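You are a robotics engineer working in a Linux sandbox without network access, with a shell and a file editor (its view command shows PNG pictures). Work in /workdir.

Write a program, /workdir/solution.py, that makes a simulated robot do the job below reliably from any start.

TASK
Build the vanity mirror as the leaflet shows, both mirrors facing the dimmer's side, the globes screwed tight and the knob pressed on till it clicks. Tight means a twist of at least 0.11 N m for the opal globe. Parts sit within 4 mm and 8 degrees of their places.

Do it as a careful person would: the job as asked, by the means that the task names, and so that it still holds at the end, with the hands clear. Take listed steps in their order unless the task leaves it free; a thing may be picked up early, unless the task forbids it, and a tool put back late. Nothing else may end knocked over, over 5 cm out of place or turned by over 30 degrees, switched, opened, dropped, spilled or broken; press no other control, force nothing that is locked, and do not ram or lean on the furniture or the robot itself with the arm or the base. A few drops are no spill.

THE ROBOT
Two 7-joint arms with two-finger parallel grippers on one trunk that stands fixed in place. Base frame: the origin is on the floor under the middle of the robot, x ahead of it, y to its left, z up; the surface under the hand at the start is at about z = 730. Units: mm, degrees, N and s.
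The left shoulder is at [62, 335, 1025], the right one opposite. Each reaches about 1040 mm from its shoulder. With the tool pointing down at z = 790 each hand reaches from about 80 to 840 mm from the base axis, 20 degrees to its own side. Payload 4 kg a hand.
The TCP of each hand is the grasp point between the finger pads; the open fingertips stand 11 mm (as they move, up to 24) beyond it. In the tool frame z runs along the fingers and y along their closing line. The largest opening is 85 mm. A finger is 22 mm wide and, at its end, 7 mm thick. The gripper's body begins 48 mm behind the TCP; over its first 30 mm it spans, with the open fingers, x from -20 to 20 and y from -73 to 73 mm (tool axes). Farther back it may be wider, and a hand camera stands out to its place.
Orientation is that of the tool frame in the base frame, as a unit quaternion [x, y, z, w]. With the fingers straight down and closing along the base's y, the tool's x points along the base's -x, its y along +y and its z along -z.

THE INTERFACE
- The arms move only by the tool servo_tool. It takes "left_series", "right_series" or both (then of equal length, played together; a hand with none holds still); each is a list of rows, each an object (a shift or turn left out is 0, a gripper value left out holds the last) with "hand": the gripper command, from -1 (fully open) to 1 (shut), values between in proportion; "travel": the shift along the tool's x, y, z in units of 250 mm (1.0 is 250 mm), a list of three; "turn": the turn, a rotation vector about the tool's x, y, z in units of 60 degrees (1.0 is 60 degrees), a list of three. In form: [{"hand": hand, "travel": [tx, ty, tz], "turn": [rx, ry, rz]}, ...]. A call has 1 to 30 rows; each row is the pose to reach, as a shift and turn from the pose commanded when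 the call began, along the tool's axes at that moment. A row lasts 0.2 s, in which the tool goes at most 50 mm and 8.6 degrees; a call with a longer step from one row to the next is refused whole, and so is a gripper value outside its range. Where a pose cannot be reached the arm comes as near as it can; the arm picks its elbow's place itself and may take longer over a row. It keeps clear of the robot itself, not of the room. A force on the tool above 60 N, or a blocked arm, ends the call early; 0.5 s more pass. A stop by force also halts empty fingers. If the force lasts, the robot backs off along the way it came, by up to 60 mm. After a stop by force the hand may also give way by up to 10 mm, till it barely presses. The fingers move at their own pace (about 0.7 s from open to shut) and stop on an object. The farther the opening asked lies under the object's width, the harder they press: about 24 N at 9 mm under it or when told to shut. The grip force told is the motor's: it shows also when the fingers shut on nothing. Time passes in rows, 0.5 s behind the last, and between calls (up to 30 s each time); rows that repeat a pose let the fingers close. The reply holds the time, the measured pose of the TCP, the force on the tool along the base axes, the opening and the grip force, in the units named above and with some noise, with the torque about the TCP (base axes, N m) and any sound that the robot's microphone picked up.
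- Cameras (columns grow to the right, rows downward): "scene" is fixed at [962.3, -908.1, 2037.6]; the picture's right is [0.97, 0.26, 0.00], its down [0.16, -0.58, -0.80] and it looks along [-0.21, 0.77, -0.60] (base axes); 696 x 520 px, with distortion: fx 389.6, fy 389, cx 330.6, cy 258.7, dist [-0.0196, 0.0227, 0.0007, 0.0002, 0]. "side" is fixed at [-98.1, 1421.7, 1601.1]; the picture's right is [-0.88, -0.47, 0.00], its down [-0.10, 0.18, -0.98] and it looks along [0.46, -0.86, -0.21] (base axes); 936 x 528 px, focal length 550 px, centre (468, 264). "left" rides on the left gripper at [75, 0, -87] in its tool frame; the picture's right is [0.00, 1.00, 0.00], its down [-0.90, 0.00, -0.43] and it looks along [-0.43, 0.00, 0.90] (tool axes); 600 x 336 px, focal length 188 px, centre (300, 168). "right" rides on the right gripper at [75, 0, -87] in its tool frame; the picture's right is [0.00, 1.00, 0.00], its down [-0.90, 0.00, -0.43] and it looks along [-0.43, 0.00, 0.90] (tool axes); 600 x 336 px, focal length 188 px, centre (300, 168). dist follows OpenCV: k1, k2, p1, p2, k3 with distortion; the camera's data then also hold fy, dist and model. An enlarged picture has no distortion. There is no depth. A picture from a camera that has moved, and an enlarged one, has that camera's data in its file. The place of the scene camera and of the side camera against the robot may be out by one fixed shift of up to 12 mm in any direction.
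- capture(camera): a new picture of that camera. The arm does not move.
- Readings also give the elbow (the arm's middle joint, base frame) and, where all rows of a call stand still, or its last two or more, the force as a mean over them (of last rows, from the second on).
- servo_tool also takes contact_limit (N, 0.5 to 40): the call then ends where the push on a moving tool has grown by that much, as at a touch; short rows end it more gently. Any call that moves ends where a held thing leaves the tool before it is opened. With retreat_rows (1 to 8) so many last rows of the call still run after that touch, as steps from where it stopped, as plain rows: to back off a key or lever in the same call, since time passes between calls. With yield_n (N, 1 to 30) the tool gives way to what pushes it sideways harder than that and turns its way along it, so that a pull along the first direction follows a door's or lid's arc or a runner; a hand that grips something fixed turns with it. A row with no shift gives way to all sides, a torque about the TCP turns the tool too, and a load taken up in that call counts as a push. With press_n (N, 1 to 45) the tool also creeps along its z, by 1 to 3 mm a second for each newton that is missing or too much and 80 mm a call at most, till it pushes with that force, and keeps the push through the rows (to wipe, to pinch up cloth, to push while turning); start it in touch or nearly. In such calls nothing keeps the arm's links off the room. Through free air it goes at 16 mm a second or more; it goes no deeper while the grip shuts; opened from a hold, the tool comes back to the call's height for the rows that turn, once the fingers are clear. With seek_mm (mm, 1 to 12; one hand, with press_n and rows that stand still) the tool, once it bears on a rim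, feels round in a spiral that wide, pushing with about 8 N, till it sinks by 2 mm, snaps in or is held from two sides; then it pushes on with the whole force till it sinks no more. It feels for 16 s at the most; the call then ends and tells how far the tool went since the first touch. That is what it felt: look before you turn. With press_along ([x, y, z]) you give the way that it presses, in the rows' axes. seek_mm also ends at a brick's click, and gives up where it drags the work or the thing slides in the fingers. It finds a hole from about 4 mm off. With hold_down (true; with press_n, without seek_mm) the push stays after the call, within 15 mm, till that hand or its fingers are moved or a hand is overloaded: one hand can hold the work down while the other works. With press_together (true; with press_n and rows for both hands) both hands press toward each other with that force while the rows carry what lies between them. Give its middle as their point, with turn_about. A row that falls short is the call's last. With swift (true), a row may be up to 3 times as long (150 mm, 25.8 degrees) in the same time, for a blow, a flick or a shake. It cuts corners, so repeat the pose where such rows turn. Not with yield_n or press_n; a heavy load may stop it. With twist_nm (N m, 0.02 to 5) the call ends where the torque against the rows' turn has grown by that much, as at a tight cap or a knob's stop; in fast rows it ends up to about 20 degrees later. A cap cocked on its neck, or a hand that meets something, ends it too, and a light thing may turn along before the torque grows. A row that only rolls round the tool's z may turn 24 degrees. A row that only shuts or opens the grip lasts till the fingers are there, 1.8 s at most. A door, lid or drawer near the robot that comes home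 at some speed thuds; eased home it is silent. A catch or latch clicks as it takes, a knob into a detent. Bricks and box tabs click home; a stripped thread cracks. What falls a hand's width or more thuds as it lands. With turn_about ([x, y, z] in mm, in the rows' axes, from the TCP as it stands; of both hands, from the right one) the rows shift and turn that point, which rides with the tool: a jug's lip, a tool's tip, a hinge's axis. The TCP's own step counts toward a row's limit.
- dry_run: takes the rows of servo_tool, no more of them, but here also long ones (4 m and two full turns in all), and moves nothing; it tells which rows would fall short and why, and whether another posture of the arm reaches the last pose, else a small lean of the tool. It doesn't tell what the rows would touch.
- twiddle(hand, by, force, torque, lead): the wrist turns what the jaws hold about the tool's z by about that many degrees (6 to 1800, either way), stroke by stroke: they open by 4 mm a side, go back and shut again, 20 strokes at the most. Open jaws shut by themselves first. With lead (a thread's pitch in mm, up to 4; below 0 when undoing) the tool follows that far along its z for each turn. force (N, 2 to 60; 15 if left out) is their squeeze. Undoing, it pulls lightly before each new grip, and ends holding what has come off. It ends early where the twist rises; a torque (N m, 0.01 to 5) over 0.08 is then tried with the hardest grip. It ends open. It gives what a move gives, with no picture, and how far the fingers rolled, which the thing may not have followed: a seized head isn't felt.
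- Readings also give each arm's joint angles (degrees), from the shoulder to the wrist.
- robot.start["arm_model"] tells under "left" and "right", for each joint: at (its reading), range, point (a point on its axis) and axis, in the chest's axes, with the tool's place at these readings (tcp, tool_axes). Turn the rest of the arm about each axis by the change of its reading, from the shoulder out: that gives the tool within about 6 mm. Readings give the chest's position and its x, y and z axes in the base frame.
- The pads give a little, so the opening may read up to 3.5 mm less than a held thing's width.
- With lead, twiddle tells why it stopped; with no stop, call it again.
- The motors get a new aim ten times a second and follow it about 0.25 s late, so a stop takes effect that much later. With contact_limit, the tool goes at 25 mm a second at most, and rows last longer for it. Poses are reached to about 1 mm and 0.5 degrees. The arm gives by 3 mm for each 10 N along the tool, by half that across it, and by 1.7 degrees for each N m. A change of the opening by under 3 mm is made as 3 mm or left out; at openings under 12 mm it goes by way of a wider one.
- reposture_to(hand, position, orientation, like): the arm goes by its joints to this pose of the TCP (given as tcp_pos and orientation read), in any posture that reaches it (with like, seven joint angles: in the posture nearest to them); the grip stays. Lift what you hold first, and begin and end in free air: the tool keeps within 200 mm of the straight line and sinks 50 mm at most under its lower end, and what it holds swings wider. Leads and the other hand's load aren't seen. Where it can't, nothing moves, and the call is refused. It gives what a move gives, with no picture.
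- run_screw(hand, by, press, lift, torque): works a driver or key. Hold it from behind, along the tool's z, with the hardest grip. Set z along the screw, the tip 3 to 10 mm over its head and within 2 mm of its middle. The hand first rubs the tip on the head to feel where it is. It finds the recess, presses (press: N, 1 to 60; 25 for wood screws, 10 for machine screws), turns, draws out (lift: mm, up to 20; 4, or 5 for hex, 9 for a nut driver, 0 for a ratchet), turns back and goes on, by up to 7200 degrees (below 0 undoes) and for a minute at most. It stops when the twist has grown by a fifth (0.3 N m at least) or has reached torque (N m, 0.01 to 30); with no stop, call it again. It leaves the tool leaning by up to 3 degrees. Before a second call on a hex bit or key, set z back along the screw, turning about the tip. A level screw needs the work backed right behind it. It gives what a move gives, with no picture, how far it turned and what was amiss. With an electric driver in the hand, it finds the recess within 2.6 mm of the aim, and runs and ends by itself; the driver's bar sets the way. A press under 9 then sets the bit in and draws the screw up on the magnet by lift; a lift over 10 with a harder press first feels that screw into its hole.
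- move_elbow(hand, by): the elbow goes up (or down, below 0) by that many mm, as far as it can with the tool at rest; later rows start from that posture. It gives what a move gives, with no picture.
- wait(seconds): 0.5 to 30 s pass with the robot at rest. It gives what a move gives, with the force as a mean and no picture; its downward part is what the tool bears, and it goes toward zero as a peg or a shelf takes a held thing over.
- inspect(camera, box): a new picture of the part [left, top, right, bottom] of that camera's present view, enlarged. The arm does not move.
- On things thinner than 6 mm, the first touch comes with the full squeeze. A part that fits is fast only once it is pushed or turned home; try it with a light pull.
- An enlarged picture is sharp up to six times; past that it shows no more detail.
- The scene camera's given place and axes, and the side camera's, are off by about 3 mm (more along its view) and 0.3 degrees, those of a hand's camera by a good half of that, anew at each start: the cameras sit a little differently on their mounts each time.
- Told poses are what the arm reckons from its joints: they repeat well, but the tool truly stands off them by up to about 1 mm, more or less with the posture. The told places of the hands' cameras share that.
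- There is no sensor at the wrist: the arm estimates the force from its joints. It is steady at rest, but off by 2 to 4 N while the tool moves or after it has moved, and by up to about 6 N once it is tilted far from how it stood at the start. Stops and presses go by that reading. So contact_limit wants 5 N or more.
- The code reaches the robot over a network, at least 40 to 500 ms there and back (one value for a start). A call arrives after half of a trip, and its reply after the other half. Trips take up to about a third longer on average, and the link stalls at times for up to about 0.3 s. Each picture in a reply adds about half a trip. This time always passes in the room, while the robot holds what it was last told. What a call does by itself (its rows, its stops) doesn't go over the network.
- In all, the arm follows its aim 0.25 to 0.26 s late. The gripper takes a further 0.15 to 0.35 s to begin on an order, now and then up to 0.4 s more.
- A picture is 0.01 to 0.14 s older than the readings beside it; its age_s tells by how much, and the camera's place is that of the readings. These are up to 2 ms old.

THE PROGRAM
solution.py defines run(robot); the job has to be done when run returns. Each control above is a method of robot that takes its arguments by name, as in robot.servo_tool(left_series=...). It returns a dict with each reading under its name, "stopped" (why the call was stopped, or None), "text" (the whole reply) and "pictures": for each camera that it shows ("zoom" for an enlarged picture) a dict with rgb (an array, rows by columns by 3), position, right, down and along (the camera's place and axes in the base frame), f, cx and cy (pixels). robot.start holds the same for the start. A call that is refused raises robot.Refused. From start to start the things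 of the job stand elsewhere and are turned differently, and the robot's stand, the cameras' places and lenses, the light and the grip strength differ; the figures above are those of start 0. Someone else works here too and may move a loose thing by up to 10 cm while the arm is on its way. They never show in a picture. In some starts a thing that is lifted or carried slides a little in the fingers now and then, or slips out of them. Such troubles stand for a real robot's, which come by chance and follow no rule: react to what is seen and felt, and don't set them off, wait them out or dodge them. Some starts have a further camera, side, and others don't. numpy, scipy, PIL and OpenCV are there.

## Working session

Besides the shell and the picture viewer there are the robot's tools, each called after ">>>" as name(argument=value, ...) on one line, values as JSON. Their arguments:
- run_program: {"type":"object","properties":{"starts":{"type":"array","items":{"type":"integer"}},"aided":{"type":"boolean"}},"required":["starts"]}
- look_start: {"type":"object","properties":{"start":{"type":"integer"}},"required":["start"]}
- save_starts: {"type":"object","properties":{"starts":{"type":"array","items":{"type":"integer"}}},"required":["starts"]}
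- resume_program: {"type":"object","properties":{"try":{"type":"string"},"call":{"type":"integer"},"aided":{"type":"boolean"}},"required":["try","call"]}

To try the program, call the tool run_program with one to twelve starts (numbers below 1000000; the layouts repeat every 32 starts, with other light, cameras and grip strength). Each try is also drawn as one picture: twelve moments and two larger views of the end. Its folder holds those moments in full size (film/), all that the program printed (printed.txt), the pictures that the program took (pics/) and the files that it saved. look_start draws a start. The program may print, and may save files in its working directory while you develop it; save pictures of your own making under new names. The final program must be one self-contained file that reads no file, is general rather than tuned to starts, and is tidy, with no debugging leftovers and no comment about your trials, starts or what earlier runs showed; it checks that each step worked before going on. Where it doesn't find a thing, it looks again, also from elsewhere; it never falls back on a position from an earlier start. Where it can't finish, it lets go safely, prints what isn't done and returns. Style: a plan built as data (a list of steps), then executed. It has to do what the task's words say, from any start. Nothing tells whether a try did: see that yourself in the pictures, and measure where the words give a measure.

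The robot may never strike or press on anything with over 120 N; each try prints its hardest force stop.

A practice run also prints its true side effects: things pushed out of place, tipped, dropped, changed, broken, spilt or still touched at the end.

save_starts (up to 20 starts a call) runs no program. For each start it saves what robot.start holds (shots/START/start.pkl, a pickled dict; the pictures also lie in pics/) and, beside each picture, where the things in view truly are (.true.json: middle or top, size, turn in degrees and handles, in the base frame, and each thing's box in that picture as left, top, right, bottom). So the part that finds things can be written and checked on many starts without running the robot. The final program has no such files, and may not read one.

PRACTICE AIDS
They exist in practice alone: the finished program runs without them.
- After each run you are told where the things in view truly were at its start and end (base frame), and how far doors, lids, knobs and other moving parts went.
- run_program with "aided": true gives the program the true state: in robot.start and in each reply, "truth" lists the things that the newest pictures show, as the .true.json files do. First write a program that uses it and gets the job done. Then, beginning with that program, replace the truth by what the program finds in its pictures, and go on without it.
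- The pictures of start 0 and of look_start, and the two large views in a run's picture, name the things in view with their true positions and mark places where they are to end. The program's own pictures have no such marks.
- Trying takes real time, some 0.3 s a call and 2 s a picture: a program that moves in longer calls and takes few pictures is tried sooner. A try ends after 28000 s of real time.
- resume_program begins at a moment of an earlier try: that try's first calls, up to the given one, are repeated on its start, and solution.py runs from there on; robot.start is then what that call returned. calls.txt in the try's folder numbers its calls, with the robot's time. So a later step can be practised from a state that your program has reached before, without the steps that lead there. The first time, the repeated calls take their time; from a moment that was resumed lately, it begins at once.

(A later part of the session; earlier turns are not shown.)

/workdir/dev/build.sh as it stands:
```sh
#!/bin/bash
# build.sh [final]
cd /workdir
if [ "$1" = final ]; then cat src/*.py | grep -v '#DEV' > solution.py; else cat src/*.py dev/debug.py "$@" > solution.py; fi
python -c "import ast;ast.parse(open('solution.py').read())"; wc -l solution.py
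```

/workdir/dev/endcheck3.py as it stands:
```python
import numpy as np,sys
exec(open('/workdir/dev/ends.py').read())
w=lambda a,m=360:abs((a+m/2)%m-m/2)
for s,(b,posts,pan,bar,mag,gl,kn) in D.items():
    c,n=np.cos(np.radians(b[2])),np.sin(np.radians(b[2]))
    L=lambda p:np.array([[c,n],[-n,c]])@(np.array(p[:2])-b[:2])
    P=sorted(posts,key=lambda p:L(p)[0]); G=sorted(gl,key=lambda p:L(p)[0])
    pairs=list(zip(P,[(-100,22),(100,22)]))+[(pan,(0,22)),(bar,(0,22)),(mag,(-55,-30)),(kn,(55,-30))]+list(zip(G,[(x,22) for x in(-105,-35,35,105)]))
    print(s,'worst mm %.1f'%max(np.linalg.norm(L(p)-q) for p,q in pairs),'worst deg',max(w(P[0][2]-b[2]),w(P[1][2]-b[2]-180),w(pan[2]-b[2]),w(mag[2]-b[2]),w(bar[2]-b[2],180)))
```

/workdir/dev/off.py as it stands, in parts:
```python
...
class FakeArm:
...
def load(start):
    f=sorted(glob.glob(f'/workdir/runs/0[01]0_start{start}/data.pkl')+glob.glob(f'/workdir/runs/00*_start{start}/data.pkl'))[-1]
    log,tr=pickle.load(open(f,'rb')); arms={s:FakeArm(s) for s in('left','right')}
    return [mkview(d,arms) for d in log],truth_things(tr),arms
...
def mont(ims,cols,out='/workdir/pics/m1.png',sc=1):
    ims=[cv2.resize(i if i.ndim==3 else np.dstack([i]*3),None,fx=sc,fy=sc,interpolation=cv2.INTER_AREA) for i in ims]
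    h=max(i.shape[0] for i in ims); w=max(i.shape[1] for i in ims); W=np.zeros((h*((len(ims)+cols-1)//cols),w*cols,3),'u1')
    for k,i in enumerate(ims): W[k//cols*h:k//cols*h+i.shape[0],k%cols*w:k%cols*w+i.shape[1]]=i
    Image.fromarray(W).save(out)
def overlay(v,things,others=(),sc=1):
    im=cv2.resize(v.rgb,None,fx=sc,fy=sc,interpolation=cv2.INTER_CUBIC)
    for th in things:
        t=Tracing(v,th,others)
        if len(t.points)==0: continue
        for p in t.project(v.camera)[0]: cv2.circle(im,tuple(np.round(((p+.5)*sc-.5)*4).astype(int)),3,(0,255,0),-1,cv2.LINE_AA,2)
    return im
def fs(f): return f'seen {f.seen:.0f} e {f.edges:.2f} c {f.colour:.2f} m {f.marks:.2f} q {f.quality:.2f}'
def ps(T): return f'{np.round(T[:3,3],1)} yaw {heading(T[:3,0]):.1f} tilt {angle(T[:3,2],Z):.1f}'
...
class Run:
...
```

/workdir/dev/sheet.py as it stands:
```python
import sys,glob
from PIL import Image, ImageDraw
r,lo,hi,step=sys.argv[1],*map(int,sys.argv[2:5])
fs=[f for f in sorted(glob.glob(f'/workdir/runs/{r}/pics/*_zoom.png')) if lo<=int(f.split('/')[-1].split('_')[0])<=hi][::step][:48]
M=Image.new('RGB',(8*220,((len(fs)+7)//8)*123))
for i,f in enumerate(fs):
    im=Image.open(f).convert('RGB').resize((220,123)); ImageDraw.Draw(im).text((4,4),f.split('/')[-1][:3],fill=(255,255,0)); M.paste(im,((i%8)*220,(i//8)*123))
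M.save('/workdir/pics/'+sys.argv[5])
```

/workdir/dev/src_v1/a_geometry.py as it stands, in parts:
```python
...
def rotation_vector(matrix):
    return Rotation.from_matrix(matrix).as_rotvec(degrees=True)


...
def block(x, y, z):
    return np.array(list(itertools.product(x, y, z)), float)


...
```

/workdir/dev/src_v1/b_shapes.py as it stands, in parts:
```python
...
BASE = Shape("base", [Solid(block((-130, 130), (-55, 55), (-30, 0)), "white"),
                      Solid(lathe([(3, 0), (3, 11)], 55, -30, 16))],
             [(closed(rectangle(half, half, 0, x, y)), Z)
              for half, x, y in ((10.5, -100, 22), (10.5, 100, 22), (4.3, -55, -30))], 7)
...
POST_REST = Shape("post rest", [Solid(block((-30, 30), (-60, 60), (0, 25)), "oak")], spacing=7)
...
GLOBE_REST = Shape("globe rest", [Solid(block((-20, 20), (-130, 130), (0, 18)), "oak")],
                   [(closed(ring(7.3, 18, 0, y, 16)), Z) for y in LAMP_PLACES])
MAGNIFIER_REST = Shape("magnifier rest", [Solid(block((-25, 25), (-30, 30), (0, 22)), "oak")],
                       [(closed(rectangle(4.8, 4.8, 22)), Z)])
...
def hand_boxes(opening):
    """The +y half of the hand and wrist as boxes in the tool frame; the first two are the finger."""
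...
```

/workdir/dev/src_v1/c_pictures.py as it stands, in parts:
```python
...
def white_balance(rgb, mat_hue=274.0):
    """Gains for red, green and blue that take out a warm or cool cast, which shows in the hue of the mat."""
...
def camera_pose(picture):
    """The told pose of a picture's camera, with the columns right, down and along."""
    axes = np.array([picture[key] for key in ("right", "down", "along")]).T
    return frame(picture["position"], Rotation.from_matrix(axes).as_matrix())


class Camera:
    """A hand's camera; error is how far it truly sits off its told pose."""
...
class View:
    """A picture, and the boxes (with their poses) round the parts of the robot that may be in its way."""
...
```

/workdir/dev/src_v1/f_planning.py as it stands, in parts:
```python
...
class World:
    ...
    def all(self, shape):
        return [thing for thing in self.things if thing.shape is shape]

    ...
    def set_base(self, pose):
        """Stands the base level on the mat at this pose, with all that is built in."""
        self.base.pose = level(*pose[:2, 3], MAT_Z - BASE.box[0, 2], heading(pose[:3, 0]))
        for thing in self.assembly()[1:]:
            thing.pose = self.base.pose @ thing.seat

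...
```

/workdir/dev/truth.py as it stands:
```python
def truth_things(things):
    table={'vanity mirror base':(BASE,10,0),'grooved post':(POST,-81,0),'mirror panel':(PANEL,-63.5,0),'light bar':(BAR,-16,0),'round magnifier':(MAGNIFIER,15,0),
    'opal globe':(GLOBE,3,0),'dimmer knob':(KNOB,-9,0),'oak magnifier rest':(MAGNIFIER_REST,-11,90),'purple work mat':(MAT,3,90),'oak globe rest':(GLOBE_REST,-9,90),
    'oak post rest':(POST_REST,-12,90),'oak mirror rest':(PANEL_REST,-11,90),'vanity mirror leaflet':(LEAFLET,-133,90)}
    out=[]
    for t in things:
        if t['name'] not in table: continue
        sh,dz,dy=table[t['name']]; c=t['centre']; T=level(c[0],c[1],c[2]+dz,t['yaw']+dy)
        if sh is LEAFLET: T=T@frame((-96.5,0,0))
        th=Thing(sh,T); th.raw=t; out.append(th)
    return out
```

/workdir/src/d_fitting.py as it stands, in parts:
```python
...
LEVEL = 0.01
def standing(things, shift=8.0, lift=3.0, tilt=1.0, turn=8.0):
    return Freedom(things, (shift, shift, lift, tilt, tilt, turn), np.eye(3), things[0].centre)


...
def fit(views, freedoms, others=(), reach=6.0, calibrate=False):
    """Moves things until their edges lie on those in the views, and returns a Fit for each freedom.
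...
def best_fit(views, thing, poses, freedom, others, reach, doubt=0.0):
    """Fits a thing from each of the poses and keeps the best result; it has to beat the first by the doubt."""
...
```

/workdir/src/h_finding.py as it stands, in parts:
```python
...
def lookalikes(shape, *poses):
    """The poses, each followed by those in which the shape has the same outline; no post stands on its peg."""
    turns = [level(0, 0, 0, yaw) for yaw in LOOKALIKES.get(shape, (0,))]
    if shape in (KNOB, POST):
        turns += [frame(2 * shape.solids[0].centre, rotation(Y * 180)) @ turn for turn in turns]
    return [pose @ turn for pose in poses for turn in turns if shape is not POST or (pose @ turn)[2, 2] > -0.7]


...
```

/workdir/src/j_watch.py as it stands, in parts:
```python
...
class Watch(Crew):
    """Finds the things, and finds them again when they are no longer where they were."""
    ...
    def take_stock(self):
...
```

```bash
cd /workdir; cat > dev/ends.py <<'E'
D={
200000:((510,30,5),[(608,61,-175),(409,43,5)],(509,52,5),(509,52,5),(458,-4,5),[(613,62),(544,55),(404,42),(474,49)],(568,5)),
200002:((442,84,-14),[(544,82,167),(350,130,-14)],(447,106,-14),(448,106,167),(381,69,-14),[(345,130),(550,82),(413,114),(482,98)],(488,42)),
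200004:((343,-33,-120),[(311,-130,59),(413,43,-120)],(362,-43,-120),(362,-43,-120),(345,30,-120),[(345,-73),(310,-134),(380,-13),(415,48)],(289,-65)),
200005:((621,181,-21),[(722,166,160),(535,237,-21)],(628,202,-21),(628,202,-20),(559,172,-21),[(727,165),(661,190),(595,214),(530,238)],(662,133)),
200006:((625,193,24),[(707,254,-156),(524,172,24)],(616,213,24),(616,213,24),(587,143,24),[(711,256),(520,169),(647,227),(584,198)],(687,188)),
200008:((428,103,-174),[(330,71,6),(529,92,-174)],(430,82,-174),(430,82,7),(479,139,-174),[(535,94),(465,86),(396,78),(326,70)],(370,127)),
200009:((558,57,-91),[(582,156,-91),(578,-44,89)],(580,56,-91),(580,56,-91),(529,112,-92),[(579,21),(578,-49),(581,91),(582,161)],(527,2)),
200010:((466,36,95),[(452,-66,95),(436,134,-85)],(444,35,95),(443,34,-85),(500,-16,95),[(435,138),(446,-1),(440,69),(452,-71)],(491,93))}
E
python dev/endcheck3.py
```

```text
200000 worst mm 1.1 worst deg 0.0
200002 worst mm 2.2 worst deg 1.0
200004 worst mm 1.4 worst deg 1.0
200005 worst mm 1.4 worst deg 1.0
200006 worst mm 1.4 worst deg 0.0
200008 worst mm 1.9 worst deg 1.0
200009 worst mm 0.7 worst deg 1.0
200010 worst mm 1.3 worst deg 0.0
```

>>> run_program(starts=[300012,300013,300015,300017,300018,300019,300022,300023])

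```text
start 300012: the program ran to its end; ended at 1306 s after 589 calls; force stops 0; side effects: none; picture: runs/049_start300012/film.png
truly, at the start (base frame, mm): vanity mirror base middle [296.0, 47.0, 756.0], turned -92.0 degrees; grooved post middle [352.0, 355.0, 822.0], turned -90.0 degrees; grooved post middle [351.0, 285.0, 822.0], turned 180.0 degrees; mirror panel middle [507.0, 369.0, 804.0], turned -90.0 degrees; light bar middle [562.0, -282.0, 752.0], turned 94.0 degrees; round magnifier middle [529.0, -46.0, 777.0], turned 7.0 degrees; opal globe middle [336.0, -139.0, 750.0], turned 167.0 degrees; opal globe middle [541.0, -427.0, 744.0], turned 98.0 degrees; opal globe middle [466.0, -26.0, 750.0], turned 64.0 degrees; opal globe middle [670.0, -204.0, 744.0], turned 4.0 degrees; dimmer knob middle [303.0, -319.0, 745.0], turned -153.0 degrees; oak globe rest middle [459.0, -201.0, 745.0], turned -90.0 degrees; vanity mirror leaflet middle [733.0, 99.0, 863.0], turned -91.0 degrees; purple work mat middle [435.0, 89.0, 733.0], turned -90.0 degrees; oak magnifier rest middle [349.0, -230.0, 747.0], turned -90.0 degrees; oak mirror rest middle [507.0, 369.0, 747.0], turned -90.0 degrees
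truly, at the end (base frame, mm): vanity mirror base middle [296.0, 47.0, 756.0], turned -92.0 degrees; grooved post middle [321.0, 147.0, 825.0], turned -92.0 degrees; grooved post middle [315.0, -53.0, 825.0], turned 88.0 degrees; mirror panel middle [318.0, 47.0, 829.0], turned -92.0 degrees; light bar middle [318.0, 47.0, 910.0], turned -92.0 degrees; round magnifier middle [268.0, 104.0, 791.0], turned -92.0 degrees; opal globe middle [315.0, -58.0, 941.0], turned -2.0 degrees; opal globe middle [319.0, 82.0, 941.0], turned -20.0 degrees; opal globe middle [317.0, 12.0, 941.0], turned -54.0 degrees; opal globe middle [321.0, 152.0, 941.0], turned 141.0 degrees; dimmer knob middle [264.0, -7.0, 775.0], turned 41.0 degrees
The vanity mirror is built.

start 300013: the program ran to its end; ended at 1309 s after 611 calls; force stops 0; side effects: none; picture: runs/049_start300013/film.png
truly, at the start (base frame, mm): vanity mirror base middle [474.0, 150.0, 756.0], turned 15.0 degrees; grooved post middle [366.0, 448.0, 822.0], turned -91.0 degrees; grooved post middle [365.0, 378.0, 822.0], turned 179.0 degrees; mirror panel middle [521.0, 461.0, 804.0], turned -91.0 degrees; light bar middle [621.0, -201.0, 752.0], turned 30.0 degrees; round magnifier middle [312.0, -82.0, 777.0], turned -121.0 degrees; opal globe middle [412.0, -233.0, 750.0], turned -17.0 degrees; opal globe middle [287.0, 95.0, 750.0], turned 145.0 degrees; opal globe middle [372.0, -86.0, 750.0], turned 27.0 degrees; opal globe middle [300.0, -172.0, 750.0], turned 51.0 degrees; dimmer knob middle [325.0, 27.0, 745.0], turned -18.0 degrees; purple work mat middle [447.0, 182.0, 733.0], turned -91.0 degrees; vanity mirror leaflet middle [736.0, 180.0, 863.0], turned -90.0 degrees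; oak post rest middle [365.0, 413.0, 748.0], turned -91.0 degrees; oak mirror rest middle [521.0, 461.0, 747.0], turned -91.0 degrees; oak globe rest middle [469.0, -108.0, 745.0], turned -91.0 degrees
truly, at the end (base frame, mm): vanity mirror base middle [474.0, 151.0, 756.0], turned 15.0 degrees; grooved post middle [566.0, 197.0, 825.0], turned -165.0 degrees; grooved post middle [372.0, 146.0, 825.0], turned 15.0 degrees; mirror panel middle [470.0, 172.0, 829.0], turned 15.0 degrees; light bar middle [469.0, 172.0, 910.0], turned -165.0 degrees; round magnifier middle [429.0, 107.0, 791.0], turned 15.0 degrees; opal globe middle [368.0, 145.0, 941.0], turned 50.0 degrees; opal globe middle [435.0, 163.0, 941.0], turned -122.0 degrees; opal globe middle [571.0, 199.0, 941.0], turned -84.0 degrees; opal globe middle [503.0, 181.0, 941.0], turned 77.0 degrees; dimmer knob middle [535.0, 136.0, 775.0], turned -108.0 degrees; oak post rest middle [365.0, 413.0, 748.0], turned -91.0 degrees; oak mirror rest middle [521.0, 461.0, 747.0], turned -91.0 degrees
The vanity mirror is built.

start 300015: the program ran to its end; ended at 1465 s after 653 calls; force stops 0; side effects: none; picture: runs/049_start300015/film.png
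truly, at the start (base frame, mm): vanity mirror base middle [501.0, 48.0, 756.0], turned -16.0 degrees; grooved post middle [445.0, 367.0, 822.0], turned -89.0 degrees; grooved post middle [447.0, 297.0, 822.0], turned -179.0 degrees; mirror panel middle [600.0, 386.0, 804.0], turned -89.0 degrees; light bar middle [663.0, -183.0, 752.0], turned -89.0 degrees; round magnifier middle [404.0, -73.0, 777.0], turned 14.0 degrees; opal globe middle [769.0, -143.0, 744.0], turned -95.0 degrees; opal globe middle [609.0, -264.0, 756.0], turned 41.0 degrees; opal globe middle [516.0, -338.0, 750.0], turned -122.0 degrees; opal globe middle [346.0, -141.0, 744.0], turned -76.0 degrees; dimmer knob middle [452.0, -138.0, 745.0], turned 151.0 degrees; purple work mat middle [536.0, 104.0, 733.0], turned -89.0 degrees; oak post rest middle [446.0, 332.0, 748.0], turned -89.0 degrees; oak mirror rest middle [600.0, 386.0, 747.0], turned -89.0 degrees; oak magnifier rest middle [459.0, -218.0, 747.0], turned -89.0 degrees; oak globe rest middle [568.0, -185.0, 745.0], turned -89.0 degrees
truly, at the end (base frame, mm): vanity mirror base middle [502.0, 49.0, 756.0], turned -16.0 degrees; grooved post middle [604.0, 42.0, 825.0], turned 164.0 degrees; grooved post middle [412.0, 98.0, 825.0], turned -16.0 degrees; mirror panel middle [508.0, 70.0, 829.0], turned -16.0 degrees; light bar middle [507.0, 70.0, 910.0], turned 164.0 degrees; round magnifier middle [441.0, 35.0, 791.0], turned -16.0 degrees; opal globe middle [541.0, 61.0, 941.0], turned -99.0 degrees; opal globe middle [608.0, 42.0, 941.0], turned -119.0 degrees; opal globe middle [406.0, 99.0, 941.0], turned -47.0 degrees; opal globe middle [474.0, 80.0, 941.0], turned 170.0 degrees; dimmer knob middle [546.0, 4.0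, 775.0], turned -30.0 degrees
stand the second post in the base: the left hand did not get through: stopped in row 4 (left hand): the held thing left the tool; the commanded pose is now the measured one
The vanity mirror is built.

start 300017: the program ran to its end; ended at 2049 s after 1145 calls; force stops 0; side effects: none; picture: runs/049_start300017/film.png
truly, at the start (base frame, mm): vanity mirror base middle [603.0, 8.0, 756.0], turned -90.0 degrees; grooved post middle [492.0, 272.0, 822.0], turned -90.0 degrees; grooved post middle [492.0, 202.0, 822.0], turned -180.0 degrees; mirror panel middle [647.0, 288.0, 804.0], turned -90.0 degrees; light bar middle [796.0, -271.0, 750.0], turned -13.0 degrees; round magnifier middle [480.0, -395.0, 777.0], turned 162.0 degrees; opal globe middle [429.0, -103.0, 750.0], turned 59.0 degrees; opal globe middle [455.0, -247.0, 750.0], turned -105.0 degrees; opal globe middle [683.0, -180.0, 750.0], turned 5.0 degrees; opal globe middle [668.0, -400.0, 750.0], turned -115.0 degrees; dimmer knob middle [541.0, -390.0, 745.0], turned 52.0 degrees; oak post rest middle [492.0, 237.0, 748.0], turned -90.0 degrees; oak magnifier rest middle [495.0, -313.0, 747.0], turned -90.0 degrees; oak globe rest middle [605.0, -282.0, 745.0], turned -90.0 degrees; oak mirror rest middle [647.0, 288.0, 747.0], turned -90.0 degrees; purple work mat middle [578.0, 8.0, 733.0], turned -90.0 degrees
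truly, at the end (base frame, mm): vanity mirror base middle [604.0, 8.0, 756.0], turned -90.0 degrees; grooved post middle [625.0, 108.0, 825.0], turned -90.0 degrees; grooved post middle [626.0, -92.0, 825.0], turned 90.0 degrees; mirror panel middle [626.0, 8.0, 829.0], turned -89.0 degrees; light bar middle [626.0, 8.0, 910.0], turned 91.0 degrees; round magnifier middle [574.0, 62.0, 791.0], turned -90.0 degrees; opal globe middle [625.0, 43.0, 941.0], turned -128.0 degrees; opal globe middle [624.0, 113.0, 941.0], turned -110.0 degrees; opal globe middle [627.0, -97.0, 941.0], turned 83.0 degrees; opal globe middle [626.0, -27.0, 941.0], turned -67.0 degrees; dimmer knob middle [574.0, -47.0, 775.0], turned -72.0 degrees
stand the first post in the base: the post is not seen at its place
lay the light bar on the posts: the base is no longer where it was
lay the light bar on the posts: the base is no longer where it was
lay the light bar on the posts: the globe rest is no longer where it was
The vanity mirror is built.

start 300018: the program ran to its end; ended at 1306 s after 609 calls; force stops 0; side effects: none; picture: runs/049_start300018/film.png
truly, at the start (base frame, mm): vanity mirror base middle [456.0, 45.0, 756.0], turned -99.0 degrees; grooved post middle [368.0, 290.0, 822.0], turned -90.0 degrees; grooved post middle [368.0, 220.0, 822.0], turned 180.0 degrees; mirror panel middle [523.0, 305.0, 804.0], turned -90.0 degrees; light bar middle [572.0, -265.0, 752.0], turned -90.0 degrees; round magnifier middle [318.0, -249.0, 777.0], turned -91.0 degrees; opal globe middle [363.0, -398.0, 750.0], turned -59.0 degrees; opal globe middle [582.0, -86.0, 750.0], turned 94.0 degrees; opal globe middle [387.0, -161.0, 750.0], turned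 -18.0 degrees; opal globe middle [540.0, -386.0, 750.0], turned -13.0 degrees; dimmer knob middle [271.0, -144.0, 742.0], turned 93.0 degrees; vanity mirror leaflet middle [742.0, 40.0, 863.0], turned -92.0 degrees; purple work mat middle [453.0, 25.0, 733.0], turned -90.0 degrees; oak globe rest middle [477.0, -265.0, 745.0], turned -90.0 degrees; oak magnifier rest middle [367.0, -295.0, 747.0], turned -90.0 degrees; oak mirror rest middle [523.0, 305.0, 747.0], turned -90.0 degrees
truly, at the end (base frame, mm): vanity mirror base middle [456.0, 45.0, 756.0], turned -99.0 degrees; grooved post middle [462.0, -57.0, 825.0], turned 81.0 degrees; grooved post middle [494.0, 140.0, 825.0], turned -99.0 degrees; mirror panel middle [478.0, 42.0, 829.0], turned -99.0 degrees; light bar middle [478.0, 42.0, 910.0], turned 81.0 degrees; round magnifier middle [435.0, 104.0, 791.0], turned -99.0 degrees; opal globe middle [473.0, 7.0, 941.0], turned -147.0 degrees; opal globe middle [494.0, 146.0, 941.0], turned -78.0 degrees; opal globe middle [483.0, 77.0, 941.0], turned 174.0 degrees; opal globe middle [462.0, -62.0, 941.0], turned -134.0 degrees; dimmer knob middle [418.0, -4.0, 775.0], turned 174.0 degrees
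The vanity mirror is built.

start 300019: the program ran to its end; ended at 1342 s after 556 calls; force stops 0; side effects: none; picture: runs/049_start300019/film.png
truly, at the start (base frame, mm): vanity mirror base middle [528.0, 190.0, 756.0], turned 20.0 degrees; grooved post middle [509.0, 458.0, 822.0], turned -90.0 degrees; grooved post middle [509.0, 388.0, 822.0], turned -180.0 degrees; mirror panel middle [664.0, 473.0, 804.0], turned -90.0 degrees; light bar middle [681.0, -269.0, 751.0], turned 91.0 degrees; round magnifier middle [689.0, 41.0, 777.0], turned 41.0 degrees; opal globe middle [504.0, 47.0, 750.0], turned -156.0 degrees; opal globe middle [440.0, -164.0, 750.0], turned -15.0 degrees; opal globe middle [729.0, -37.0, 750.0], turned 66.0 degrees; opal globe middle [557.0, -246.0, 750.0], turned -170.0 degrees; dimmer knob middle [823.0, -143.0, 739.0], turned -89.0 degrees; oak magnifier rest middle [510.0, -127.0, 747.0], turned -90.0 degrees; oak post rest middle [509.0, 423.0, 748.0], turned -90.0 degrees; oak globe rest middle [620.0, -97.0, 745.0], turned -90.0 degrees; purple work mat middle [594.0, 193.0, 733.0], turned -90.0 degrees; oak mirror rest middle [664.0, 473.0, 747.0], turned -90.0 degrees
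truly, at the end (base frame, mm): vanity mirror base middle [528.0, 190.0, 756.0], turned 20.0 degrees; grooved post middle [426.0, 176.0, 825.0], turned 20.0 degrees; grooved post middle [614.0, 245.0, 825.0], turned -160.0 degrees; mirror panel middle [520.0, 211.0, 829.0], turned 20.0 degrees; light bar middle [520.0, 211.0, 910.0], turned -159.0 degrees; round magnifier middle [487.0, 143.0, 791.0], turned 20.0 degrees; opal globe middle [422.0, 174.0, 941.0], turned -123.0 degrees; opal globe middle [553.0, 223.0, 941.0], turned -105.0 degrees; opal globe middle [488.0, 199.0, 941.0], turned -75.0 degrees; opal globe middle [619.0, 248.0, 941.0], turned -68.0 degrees; dimmer knob middle [590.0, 181.0, 775.0], turned 53.0 degrees; oak post rest middle [509.0, 423.0, 748.0], turned -90.0 degrees
The vanity mirror is built.

start 300022: the program ran to its end; ended at 1282 s after 583 calls; force stops 0; side effects: none; picture: runs/049_start300022/film.png
truly, at the start (base frame, mm): vanity mirror base middle [413.0, 31.0, 756.0], turned -91.0 degrees; grooved post middle [307.0, 298.0, 822.0], turned -91.0 degrees; grooved post middle [306.0, 228.0, 822.0], turned 179.0 degrees; mirror panel middle [463.0, 310.0, 804.0], turned -91.0 degrees; light bar middle [544.0, -343.0, 752.0], turned -136.0 degrees; round magnifier middle [223.0, -87.0, 777.0], turned -148.0 degrees; opal globe middle [370.0, -158.0, 750.0], turned -87.0 degrees; opal globe middle [317.0, -88.0, 750.0], turned 20.0 degrees; opal globe middle [476.0, -148.0, 750.0], turned -107.0 degrees; opal globe middle [273.0, -359.0, 750.0], turned 94.0 degrees; dimmer knob middle [208.0, -181.0, 743.0], turned -49.0 degrees; vanity mirror leaflet middle [685.0, 31.0, 863.0], turned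 -88.0 degrees; oak mirror rest middle [463.0, 310.0, 747.0], turned -91.0 degrees; purple work mat middle [388.0, 32.0, 733.0], turned -91.0 degrees; oak globe rest middle [407.0, -259.0, 745.0], turned -91.0 degrees; oak post rest middle [307.0, 263.0, 748.0], turned -91.0 degrees
truly, at the end (base frame, mm): vanity mirror base middle [413.0, 32.0, 756.0], turned -91.0 degrees; grooved post middle [433.0, -69.0, 825.0], turned 89.0 degrees; grooved post middle [437.0, 131.0, 825.0], turned -91.0 degrees; mirror panel middle [435.0, 32.0, 829.0], turned -91.0 degrees; light bar middle [435.0, 32.0, 910.0], turned 89.0 degrees; round magnifier middle [384.0, 87.0, 791.0], turned -91.0 degrees; opal globe middle [434.0, -73.0, 941.0], turned -89.0 degrees; opal globe middle [436.0, 137.0, 941.0], turned -151.0 degrees; opal globe middle [435.0, 67.0, 941.0], turned -94.0 degrees; opal globe middle [435.0, -3.0, 941.0], turned -60.0 degrees; dimmer knob middle [382.0, -23.0, 775.0], turned 165.0 degrees
The vanity mirror is built.

start 300023: the program ran to its end; ended at 1204 s after 564 calls; force stops 0; side effects: none; picture: runs/049_start300023/film.png
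truly, at the start (base frame, mm): vanity mirror base middle [464.0, 39.0, 756.0], turned 16.0 degrees; grooved post middle [355.0, 361.0, 822.0], turned -91.0 degrees; grooved post middle [354.0, 291.0, 822.0], turned 179.0 degrees; mirror panel middle [511.0, 374.0, 804.0], turned -91.0 degrees; light bar middle [553.0, -197.0, 752.0], turned -91.0 degrees; round magnifier middle [359.0, -176.0, 777.0], turned 37.0 degrees; opal globe middle [410.0, -184.0, 750.0], turned 135.0 degrees; opal globe middle [279.0, -53.0, 750.0], turned 44.0 degrees; opal globe middle [349.0, -310.0, 750.0], turned 59.0 degrees; opal globe middle [679.0, -162.0, 744.0], turned 0.0 degrees; dimmer knob middle [296.0, -139.0, 745.0], turned 13.0 degrees; vanity mirror leaflet middle [743.0, 99.0, 863.0], turned -87.0 degrees; purple work mat middle [437.0, 95.0, 733.0], turned -91.0 degrees; oak globe rest middle [458.0, -196.0, 745.0], turned -91.0 degrees; oak magnifier rest middle [347.0, -224.0, 747.0], turned -91.0 degrees; oak mirror rest middle [511.0, 374.0, 747.0], turned -91.0 degrees
truly, at the end (base frame, mm): vanity mirror base middle [464.0, 39.0, 756.0], turned 16.0 degrees; grooved post middle [362.0, 33.0, 825.0], turned 16.0 degrees; grooved post middle [554.0, 87.0, 825.0], turned -164.0 degrees; mirror panel middle [458.0, 60.0, 829.0], turned 16.0 degrees; light bar middle [457.0, 60.0, 910.0], turned 16.0 degrees; round magnifier middle [419.0, -4.0, 791.0], turned 16.0 degrees; opal globe middle [558.0, 89.0, 941.0], turned 82.0 degrees; opal globe middle [424.0, 50.0, 941.0], turned 97.0 degrees; opal globe middle [491.0, 70.0, 941.0], turned 115.0 degrees; opal globe middle [356.0, 31.0, 941.0], turned -110.0 degrees; dimmer knob middle [525.0, 25.0, 775.0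], turned -121.0 degrees; oak post rest middle [355.0, 326.0, 748.0], turned -91.0 degrees
The vanity mirror is built.
```

```bash
cd /workdir; cat > dev/ends.py <<'E'
D={
300012:((296,47,-92),[(321,147,-92),(315,-53,88)],(318,47,-92),(318,47,-92),(268,104,-92),[(315,-58),(319,82),(317,12),(321,152)],(264,-7)),
300013:((474,151,15),[(566,197,-165),(372,146,15)],(470,172,15),(469,172,-165),(429,107,15),[(368,145),(435,163),(571,199),(503,181)],(535,136)),
300015:((502,49,-16),[(604,42,164),(412,98,-16)],(508,70,-16),(507,70,164),(441,35,-16),[(541,61),(608,42),(406,99),(474,80)],(546,4)),
300017:((604,8,-90),[(625,108,-90),(626,-92,90)],(626,8,-89),(626,8,91),(574,62,-90),[(625,43),(624,113),(627,-97),(626,-27)],(574,-47)),
300018:((456,45,-99),[(462,-57,81),(494,140,-99)],(478,42,-99),(478,42,81),(435,104,-99),[(473,7),(494,146),(483,77),(462,-62)],(418,-4)),
300019:((528,190,20),[(426,176,20),(614,245,-160)],(520,211,20),(520,211,-159),(487,143,20),[(422,174),(553,223),(488,199),(619,248)],(590,181)),
300022:((413,32,-91),[(433,-69,89),(437,131,-91)],(435,32,-91),(435,32,89),(384,87,-91),[(434,-73),(436,137),(435,67),(435,-3)],(382,-23)),
300023:((464,39,16),[(362,33,16),(554,87,-164)],(458,60,16),(457,60,16),(419,-4,16),[(558,89),(424,50),(491,70),(356,31)],(525,25))}
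E
python dev/endcheck3.py; python dev/sheet.py 049_start300017 100 760 7 s1.png; dev/build.sh
```

```text
300012 worst mm 1.1 worst deg 0.0
300013 worst mm 1.7 worst deg 0.0
300015 worst mm 1.3 worst deg 0.0
300017 worst mm 2.0 worst deg 1.0
300018 worst mm 0.9 worst deg 0.0
300019 worst mm 1.4 worst deg 1.0
300022 worst mm 0.9 worst deg 0.0
300023 worst mm 1.1 worst deg 0.0
2222 solution.py
```

View /workdir/pics/s1.png

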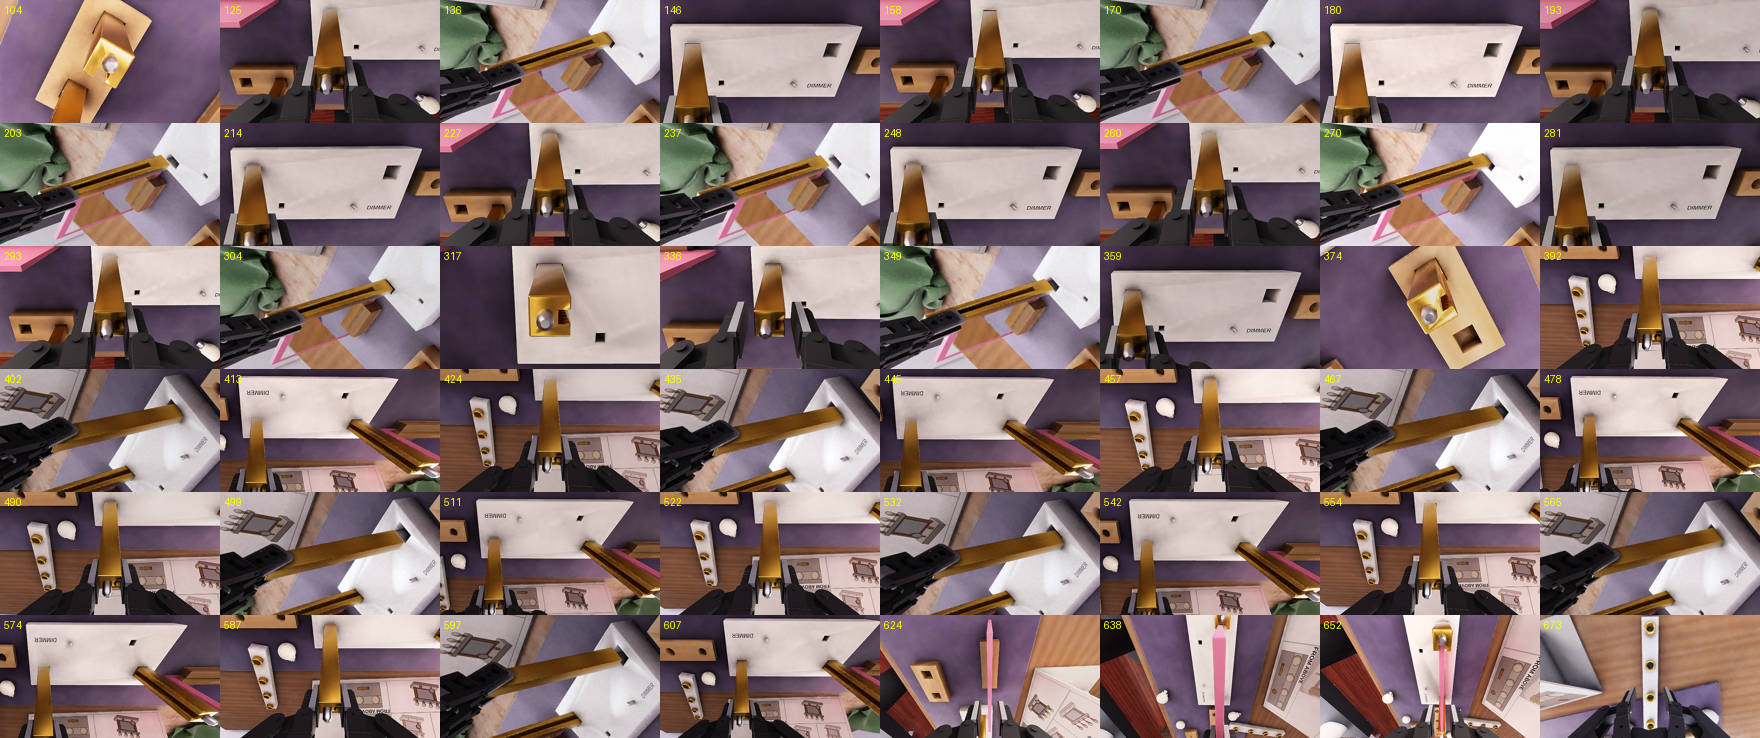

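>>> run_program(starts=[300017], aided=true)

```text
start 300017: the program ran to its end; ended at 1379 s after 569 calls; force stops 0; side effects: none; picture: runs/050_start300017/film.png
truly, at the start (base frame, mm): vanity mirror base middle [603.0, 8.0, 756.0], turned -90.0 degrees; grooved post middle [492.0, 272.0, 822.0], turned -90.0 degrees; grooved post middle [492.0, 202.0, 822.0], turned -180.0 degrees; mirror panel middle [647.0, 288.0, 804.0], turned -90.0 degrees; light bar middle [796.0, -271.0, 750.0], turned -13.0 degrees; round magnifier middle [480.0, -395.0, 777.0], turned 162.0 degrees; opal globe middle [429.0, -103.0, 750.0], turned 59.0 degrees; opal globe middle [455.0, -247.0, 750.0], turned -105.0 degrees; opal globe middle [683.0, -180.0, 750.0], turned 5.0 degrees; opal globe middle [668.0, -400.0, 750.0], turned -115.0 degrees; dimmer knob middle [541.0, -390.0, 745.0], turned 52.0 degrees; oak post rest middle [492.0, 237.0, 748.0], turned -90.0 degrees; oak magnifier rest middle [495.0, -313.0, 747.0], turned -90.0 degrees; oak globe rest middle [605.0, -282.0, 745.0], turned -90.0 degrees; oak mirror rest middle [647.0, 288.0, 747.0], turned -90.0 degrees; purple work mat middle [578.0, 8.0, 733.0], turned -90.0 degrees
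truly, at the end (base frame, mm): vanity mirror base middle [604.0, 8.0, 756.0], turned -90.0 degrees; grooved post middle [625.0, 109.0, 825.0], turned -89.0 degrees; grooved post middle [626.0, -92.0, 825.0], turned 91.0 degrees; mirror panel middle [626.0, 9.0, 829.0], turned -89.0 degrees; light bar middle [626.0, 9.0, 910.0], turned 91.0 degrees; round magnifier middle [574.0, 63.0, 791.0], turned -90.0 degrees; opal globe middle [625.0, 44.0, 941.0], turned -125.0 degrees; opal globe middle [624.0, 114.0, 941.0], turned -152.0 degrees; opal globe middle [627.0, -96.0, 941.0], turned 89.0 degrees; opal globe middle [626.0, -26.0, 941.0], turned -58.0 degrees; dimmer knob middle [574.0, -47.0, 775.0], turned -99.0 degrees
The vanity mirror is built.
real 1005 cpu 210 views 234 rss 435
```

```bash
cd /workdir; dev/build.sh final >/dev/null; export PYTHONPATH=$PYTHONPATH:/workdir/dev; d=runs/049_start300017; ls $d/pics | grep png | head -34 | tr '\n' ' '; cat $d/pics/$(ls $d/pics | grep zoom.json | head -1); echo; grep -v 'best#' runs/050_start300017/debug.txt | sed -n '2,12p' | cut -c1-230; python - <<'E'
from off import *
R=Run('050_start300017')
for k,a in R.arms.items(): print(k,np.round(a.error[:3,3],2),np.round(rotation_vector(a.error[:3,:3]),2))
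print([ (d['n'],d['side'][0]) for d in R.raw[:30]])
E
```

```text
000_left.png 000_right.png 000_scene.png 000_side.png 008_zoom.png 010_zoom.png 013_zoom.png 022_zoom.png 024_zoom.png 027_zoom.png 032_zoom.png 035_zoom.png 037_zoom.png 039_zoom.png 042_zoom.png 044_zoom.png 046_zoom.png 049_zoom.png 051_zoom.png 060_zoom.png 062_zoom.png 064_zoom.png 071_zoom.png 073_zoom.png 076_zoom.png 078_zoom.png 087_zoom.png 091_zoom.png 093_zoom.png 097_zoom.png 098_zoom.png 099_zoom.png 1001_zoom.png 1002_zoom.png {"position": [349.9, 118.3, 1220.6], "right": [-0.8633, 0.5047, -0.0007], "down": [0.354, 0.6065, 0.712], "along": [0.3598, 0.6144, -0.7022], "f": 312.5, "cx": 334.1, "cy": 279.2, "age_s": 0.048}
84     find ['leaflet'] [('leaflet', '785.0,65.5,731.9 y2.6 t0.0', np.float64(1.3), '')]
84     find ['base', 'light bar', 'mirror panel'] [('base', '606.5,6.5,767.5 y-89.9 t0.0', np.float64(1.52), 'T 3.5,-1.5,2.0 y-90 t0'), ('light bar', '797.8,-273.5,736.8 y167.2 t1.7', np.float64(1.39), 'T 2.2,-2.3,2.8 y-13 t2'), (
84     find ['post rest', 'globe rest', 'magnifier rest'] [('globe rest', '608.2,-283.5,736.9 y0.1 t0.0', np.float64(1.62), ''), ('magnifier rest', '498.4,-314.3,736.7 y0.1 t0.0', np.float64(1.61), ''), ('post rest', '496.0,236.4,
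84     find ['post', 'globe', 'magnifier', 'knob'] [('globe', '460.1,-241.0,755.1 y75.9 t69.2', np.float64(1.61), 'T 3.2,-1.3,2.3 y-105 t71'), ('globe', '673.2,-394.8,755.2 y64.0 t70.1', np.float64(1.6), 'T 2.1,-1.7,2.5 y-115 t71'
84 calibrate (call 51)
164     fit#300 v18+23 base s17390 e0.91 m0.72 q0.89 604.9,7.7,765.9 y-89.8 t0.0 mv 0.2/0.1 T 1.9,-0.3,0.4 y-90 t0
164     fit#300 v18+23 globe rest s9081 e0.92 m0.78 q0.88 605.9,-282.5,736.3 y0.2 t0.0 mv 2.6/0.1 T 0.9,-0.5,0.3 y-90 t0
164     fit#300 v18+23 magnifier rest s1602 e0.96 m0.76 q0.93 496.1,-313.0,736.5 y0.2 t0.0 mv 2.7/0.1 
164     fit#300 v18+23 post rest s3369 e0.82 m0.50 q0.68 494.2,237.3,736.3 y0.2 t0.0 mv 2.2/0.0 T 2.2,0.3,0.8 y-90 t0
164     fit#301 v3+15 mat s11838 e0.95 m0.50 q0.93 579.9,7.4,735.6 y0.2 t0.0 mv 4.1/0.2 T 1.9,-0.6,-0.4 y-90 t0
164     fit#302 v3+15 leaflet s4327 e0.86 m0.50 q0.83 782.5,66.8,730.3 y2.8 t0.0 mv 3.2/0.2 T 4.9,-1.4,-0.2 y-87 t0
left [0.21 1.55 0.74] [0.07 0.16 0.02]
right [ 0.73 -0.45 -0.  ] [ 0.22  0.09 -0.09]
scene [0. 0. 0.] [0. 0. 0.]
[(6, 'l'), (8, 'l'), (10, 'l'), (17, 'r'), (19, 'r'), (21, 'r'), (25, 'r'), (27, 'r'), (29, 'r'), (31, 'r'), (33, 'r'), (35, 'r'), (37, 'r'), (39, 'r'), (41, 'r'), (47, 'l'), (49, 'l'), (51, 'l'), (57, 'l'), (59, 'l'), (61, 'l'), (63, 'l'), (70, 'r'), (73, 'r'), (75, 'r'), (78, 'r'), (79, 'l'), (80, 'r'), (85, 'l'), (87, 'l')]
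```

```bash
cd /workdir; export PYTHONPATH=$PYTHONPATH:/workdir/dev; cat > dev/t_calib.py <<'E'
"""redoes take_stock and calibrate from the saved pictures of an unaided try"""
from off import *
import off
run_,sides=sys.argv[1],'lll'+'r'*12+'lll'+'llllrrrr'
arms={s[0]:FakeArm(s) for s in('left','right')}
for k,a in arms.items(): a.balance=white_balance(np.array(Image.open(f'/workdir/runs/{run_}/pics/000_{a.name}.png').convert('RGB')))
files=sorted(glob.glob(f'/workdir/runs/{run_}/pics/*_zoom.png'),key=lambda f:int(f.split('/')[-1].split('_')[0]))
def view(f,s):
    d=json.load(open(f[:-3]+'json')); d['rgb']=np.array(Image.open(f).convert('RGB')); tool=camera_pose(d)@inv(Camera.ON_TOOL)
    return View(d,arms[s],[(tool,[block(*b.T)*(1,k,1) for b in hand_boxes(85)[:5] for k in(1,-1)])])
V=[view(f,s) for f,s in zip(files,sides)]
J=Watch.__new__(Watch); J.world=World(); J.surveys=0; J.troubles=0; it=iter(V); J.look=lambda *a,**k: next(it)
J.take_stock(); w=J.world
for t in w.things: print(t.shape.name,ps(t.pose))
pickle.dump([(t.shape.name,t.pose) for t in w.things],open('/tmp/things.pkl','wb'))
base=w.base; views=V[18:]; w.set_base(base.pose)
print(fs(best_fit(views,base,lookalikes(BASE,base.pose),lambda:standing([base],8,2,LEVEL),w.things,7)),ps(base.pose))
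rests=w.all(GLOBE_REST)+w.all(MAGNIFIER_REST)+w.all(POST_REST)
r=fit(views+J.survey_views,[standing([base],8,0.5,LEVEL)]+[standing([x],8,4,LEVEL) for x in rests],w.things,5,calibrate=True)
for t,x in zip([base]+rests,r): print(t.shape.name,fs(x),ps(t.pose))
for k,a in arms.items(): print(k,np.round(a.error[:3,3],2),np.round(rotation_vector(a.error[:3,:3]),2))
mont([overlay(v,[base]+rests,w.things) for v in views],4,sc=.75)
E
python dev/t_calib.py 049_start300017
```

```text
leaflet [784.9  65.6 732. ] yaw 2.6 tilt 0.0
base [606.6   6.7 767.5] yaw -90.0 tilt 0.0
light bar [ 797.8 -273.4  736.9] yaw 167.2 tilt 1.7
mirror panel [652.3 287.4 741.1] yaw -90.1 tilt 0.3
panel rest [652.3 287.4 736. ] yaw -0.1 tilt 0.0
globe rest [ 608.2 -283.5  736.9] yaw 0.1 tilt 0.0
magnifier rest [ 498.6 -314.3  736.6] yaw 0.1 tilt 0.0
post rest [495.9 236.2 737.3] yaw 0.2 tilt 0.0
globe [ 673.4 -395.   755. ] yaw 63.8 tilt 70.4
globe [ 460.3 -241.   755.1] yaw 75.6 tilt 69.1
globe [ 429.2 -110.6  754.7] yaw -118.9 tilt 70.1
globe [ 678.1 -182.7  755.6] yaw -173.8 tilt 70.5
post [496.6 201.4 741.6] yaw 178.6 tilt 0.1
post [492.7 270.9 742.3] yaw -83.6 tilt 0.2
knob [ 544.4 -392.7  737.4] yaw 0.5 tilt 1.4
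magnifier [ 484.  -395.   792.4] yaw 163.1 tilt 3.9
seen 7811 e 0.95 c 0.98 m 0.78 q 0.94 [604.8   7.5 766.1] yaw -89.9 tilt 0.0
base seen 17445 e 0.90 c 0.94 m 0.72 q 0.88 [605.    7.6 766. ] yaw -89.8 tilt 0.0
globe rest seen 9084 e 0.92 c 0.90 m 0.77 q 0.88 [ 605.8 -282.6  736.5] yaw 0.2 tilt 0.0
magnifier rest seen 1592 e 0.95 c 0.91 m 0.76 q 0.92 [ 495.9 -312.9  736.7] yaw 0.2 tilt 0.0
post rest seen 3352 e 0.83 c 0.57 m 0.50 q 0.69 [494.5 237.3 736.5] yaw 0.1 tilt 0.0
l [0.25 1.53 0.66] [0.15 0.1  0.05]
r [ 0.78 -0.41 -0.16] [ 0.22  0.07 -0.05]
```

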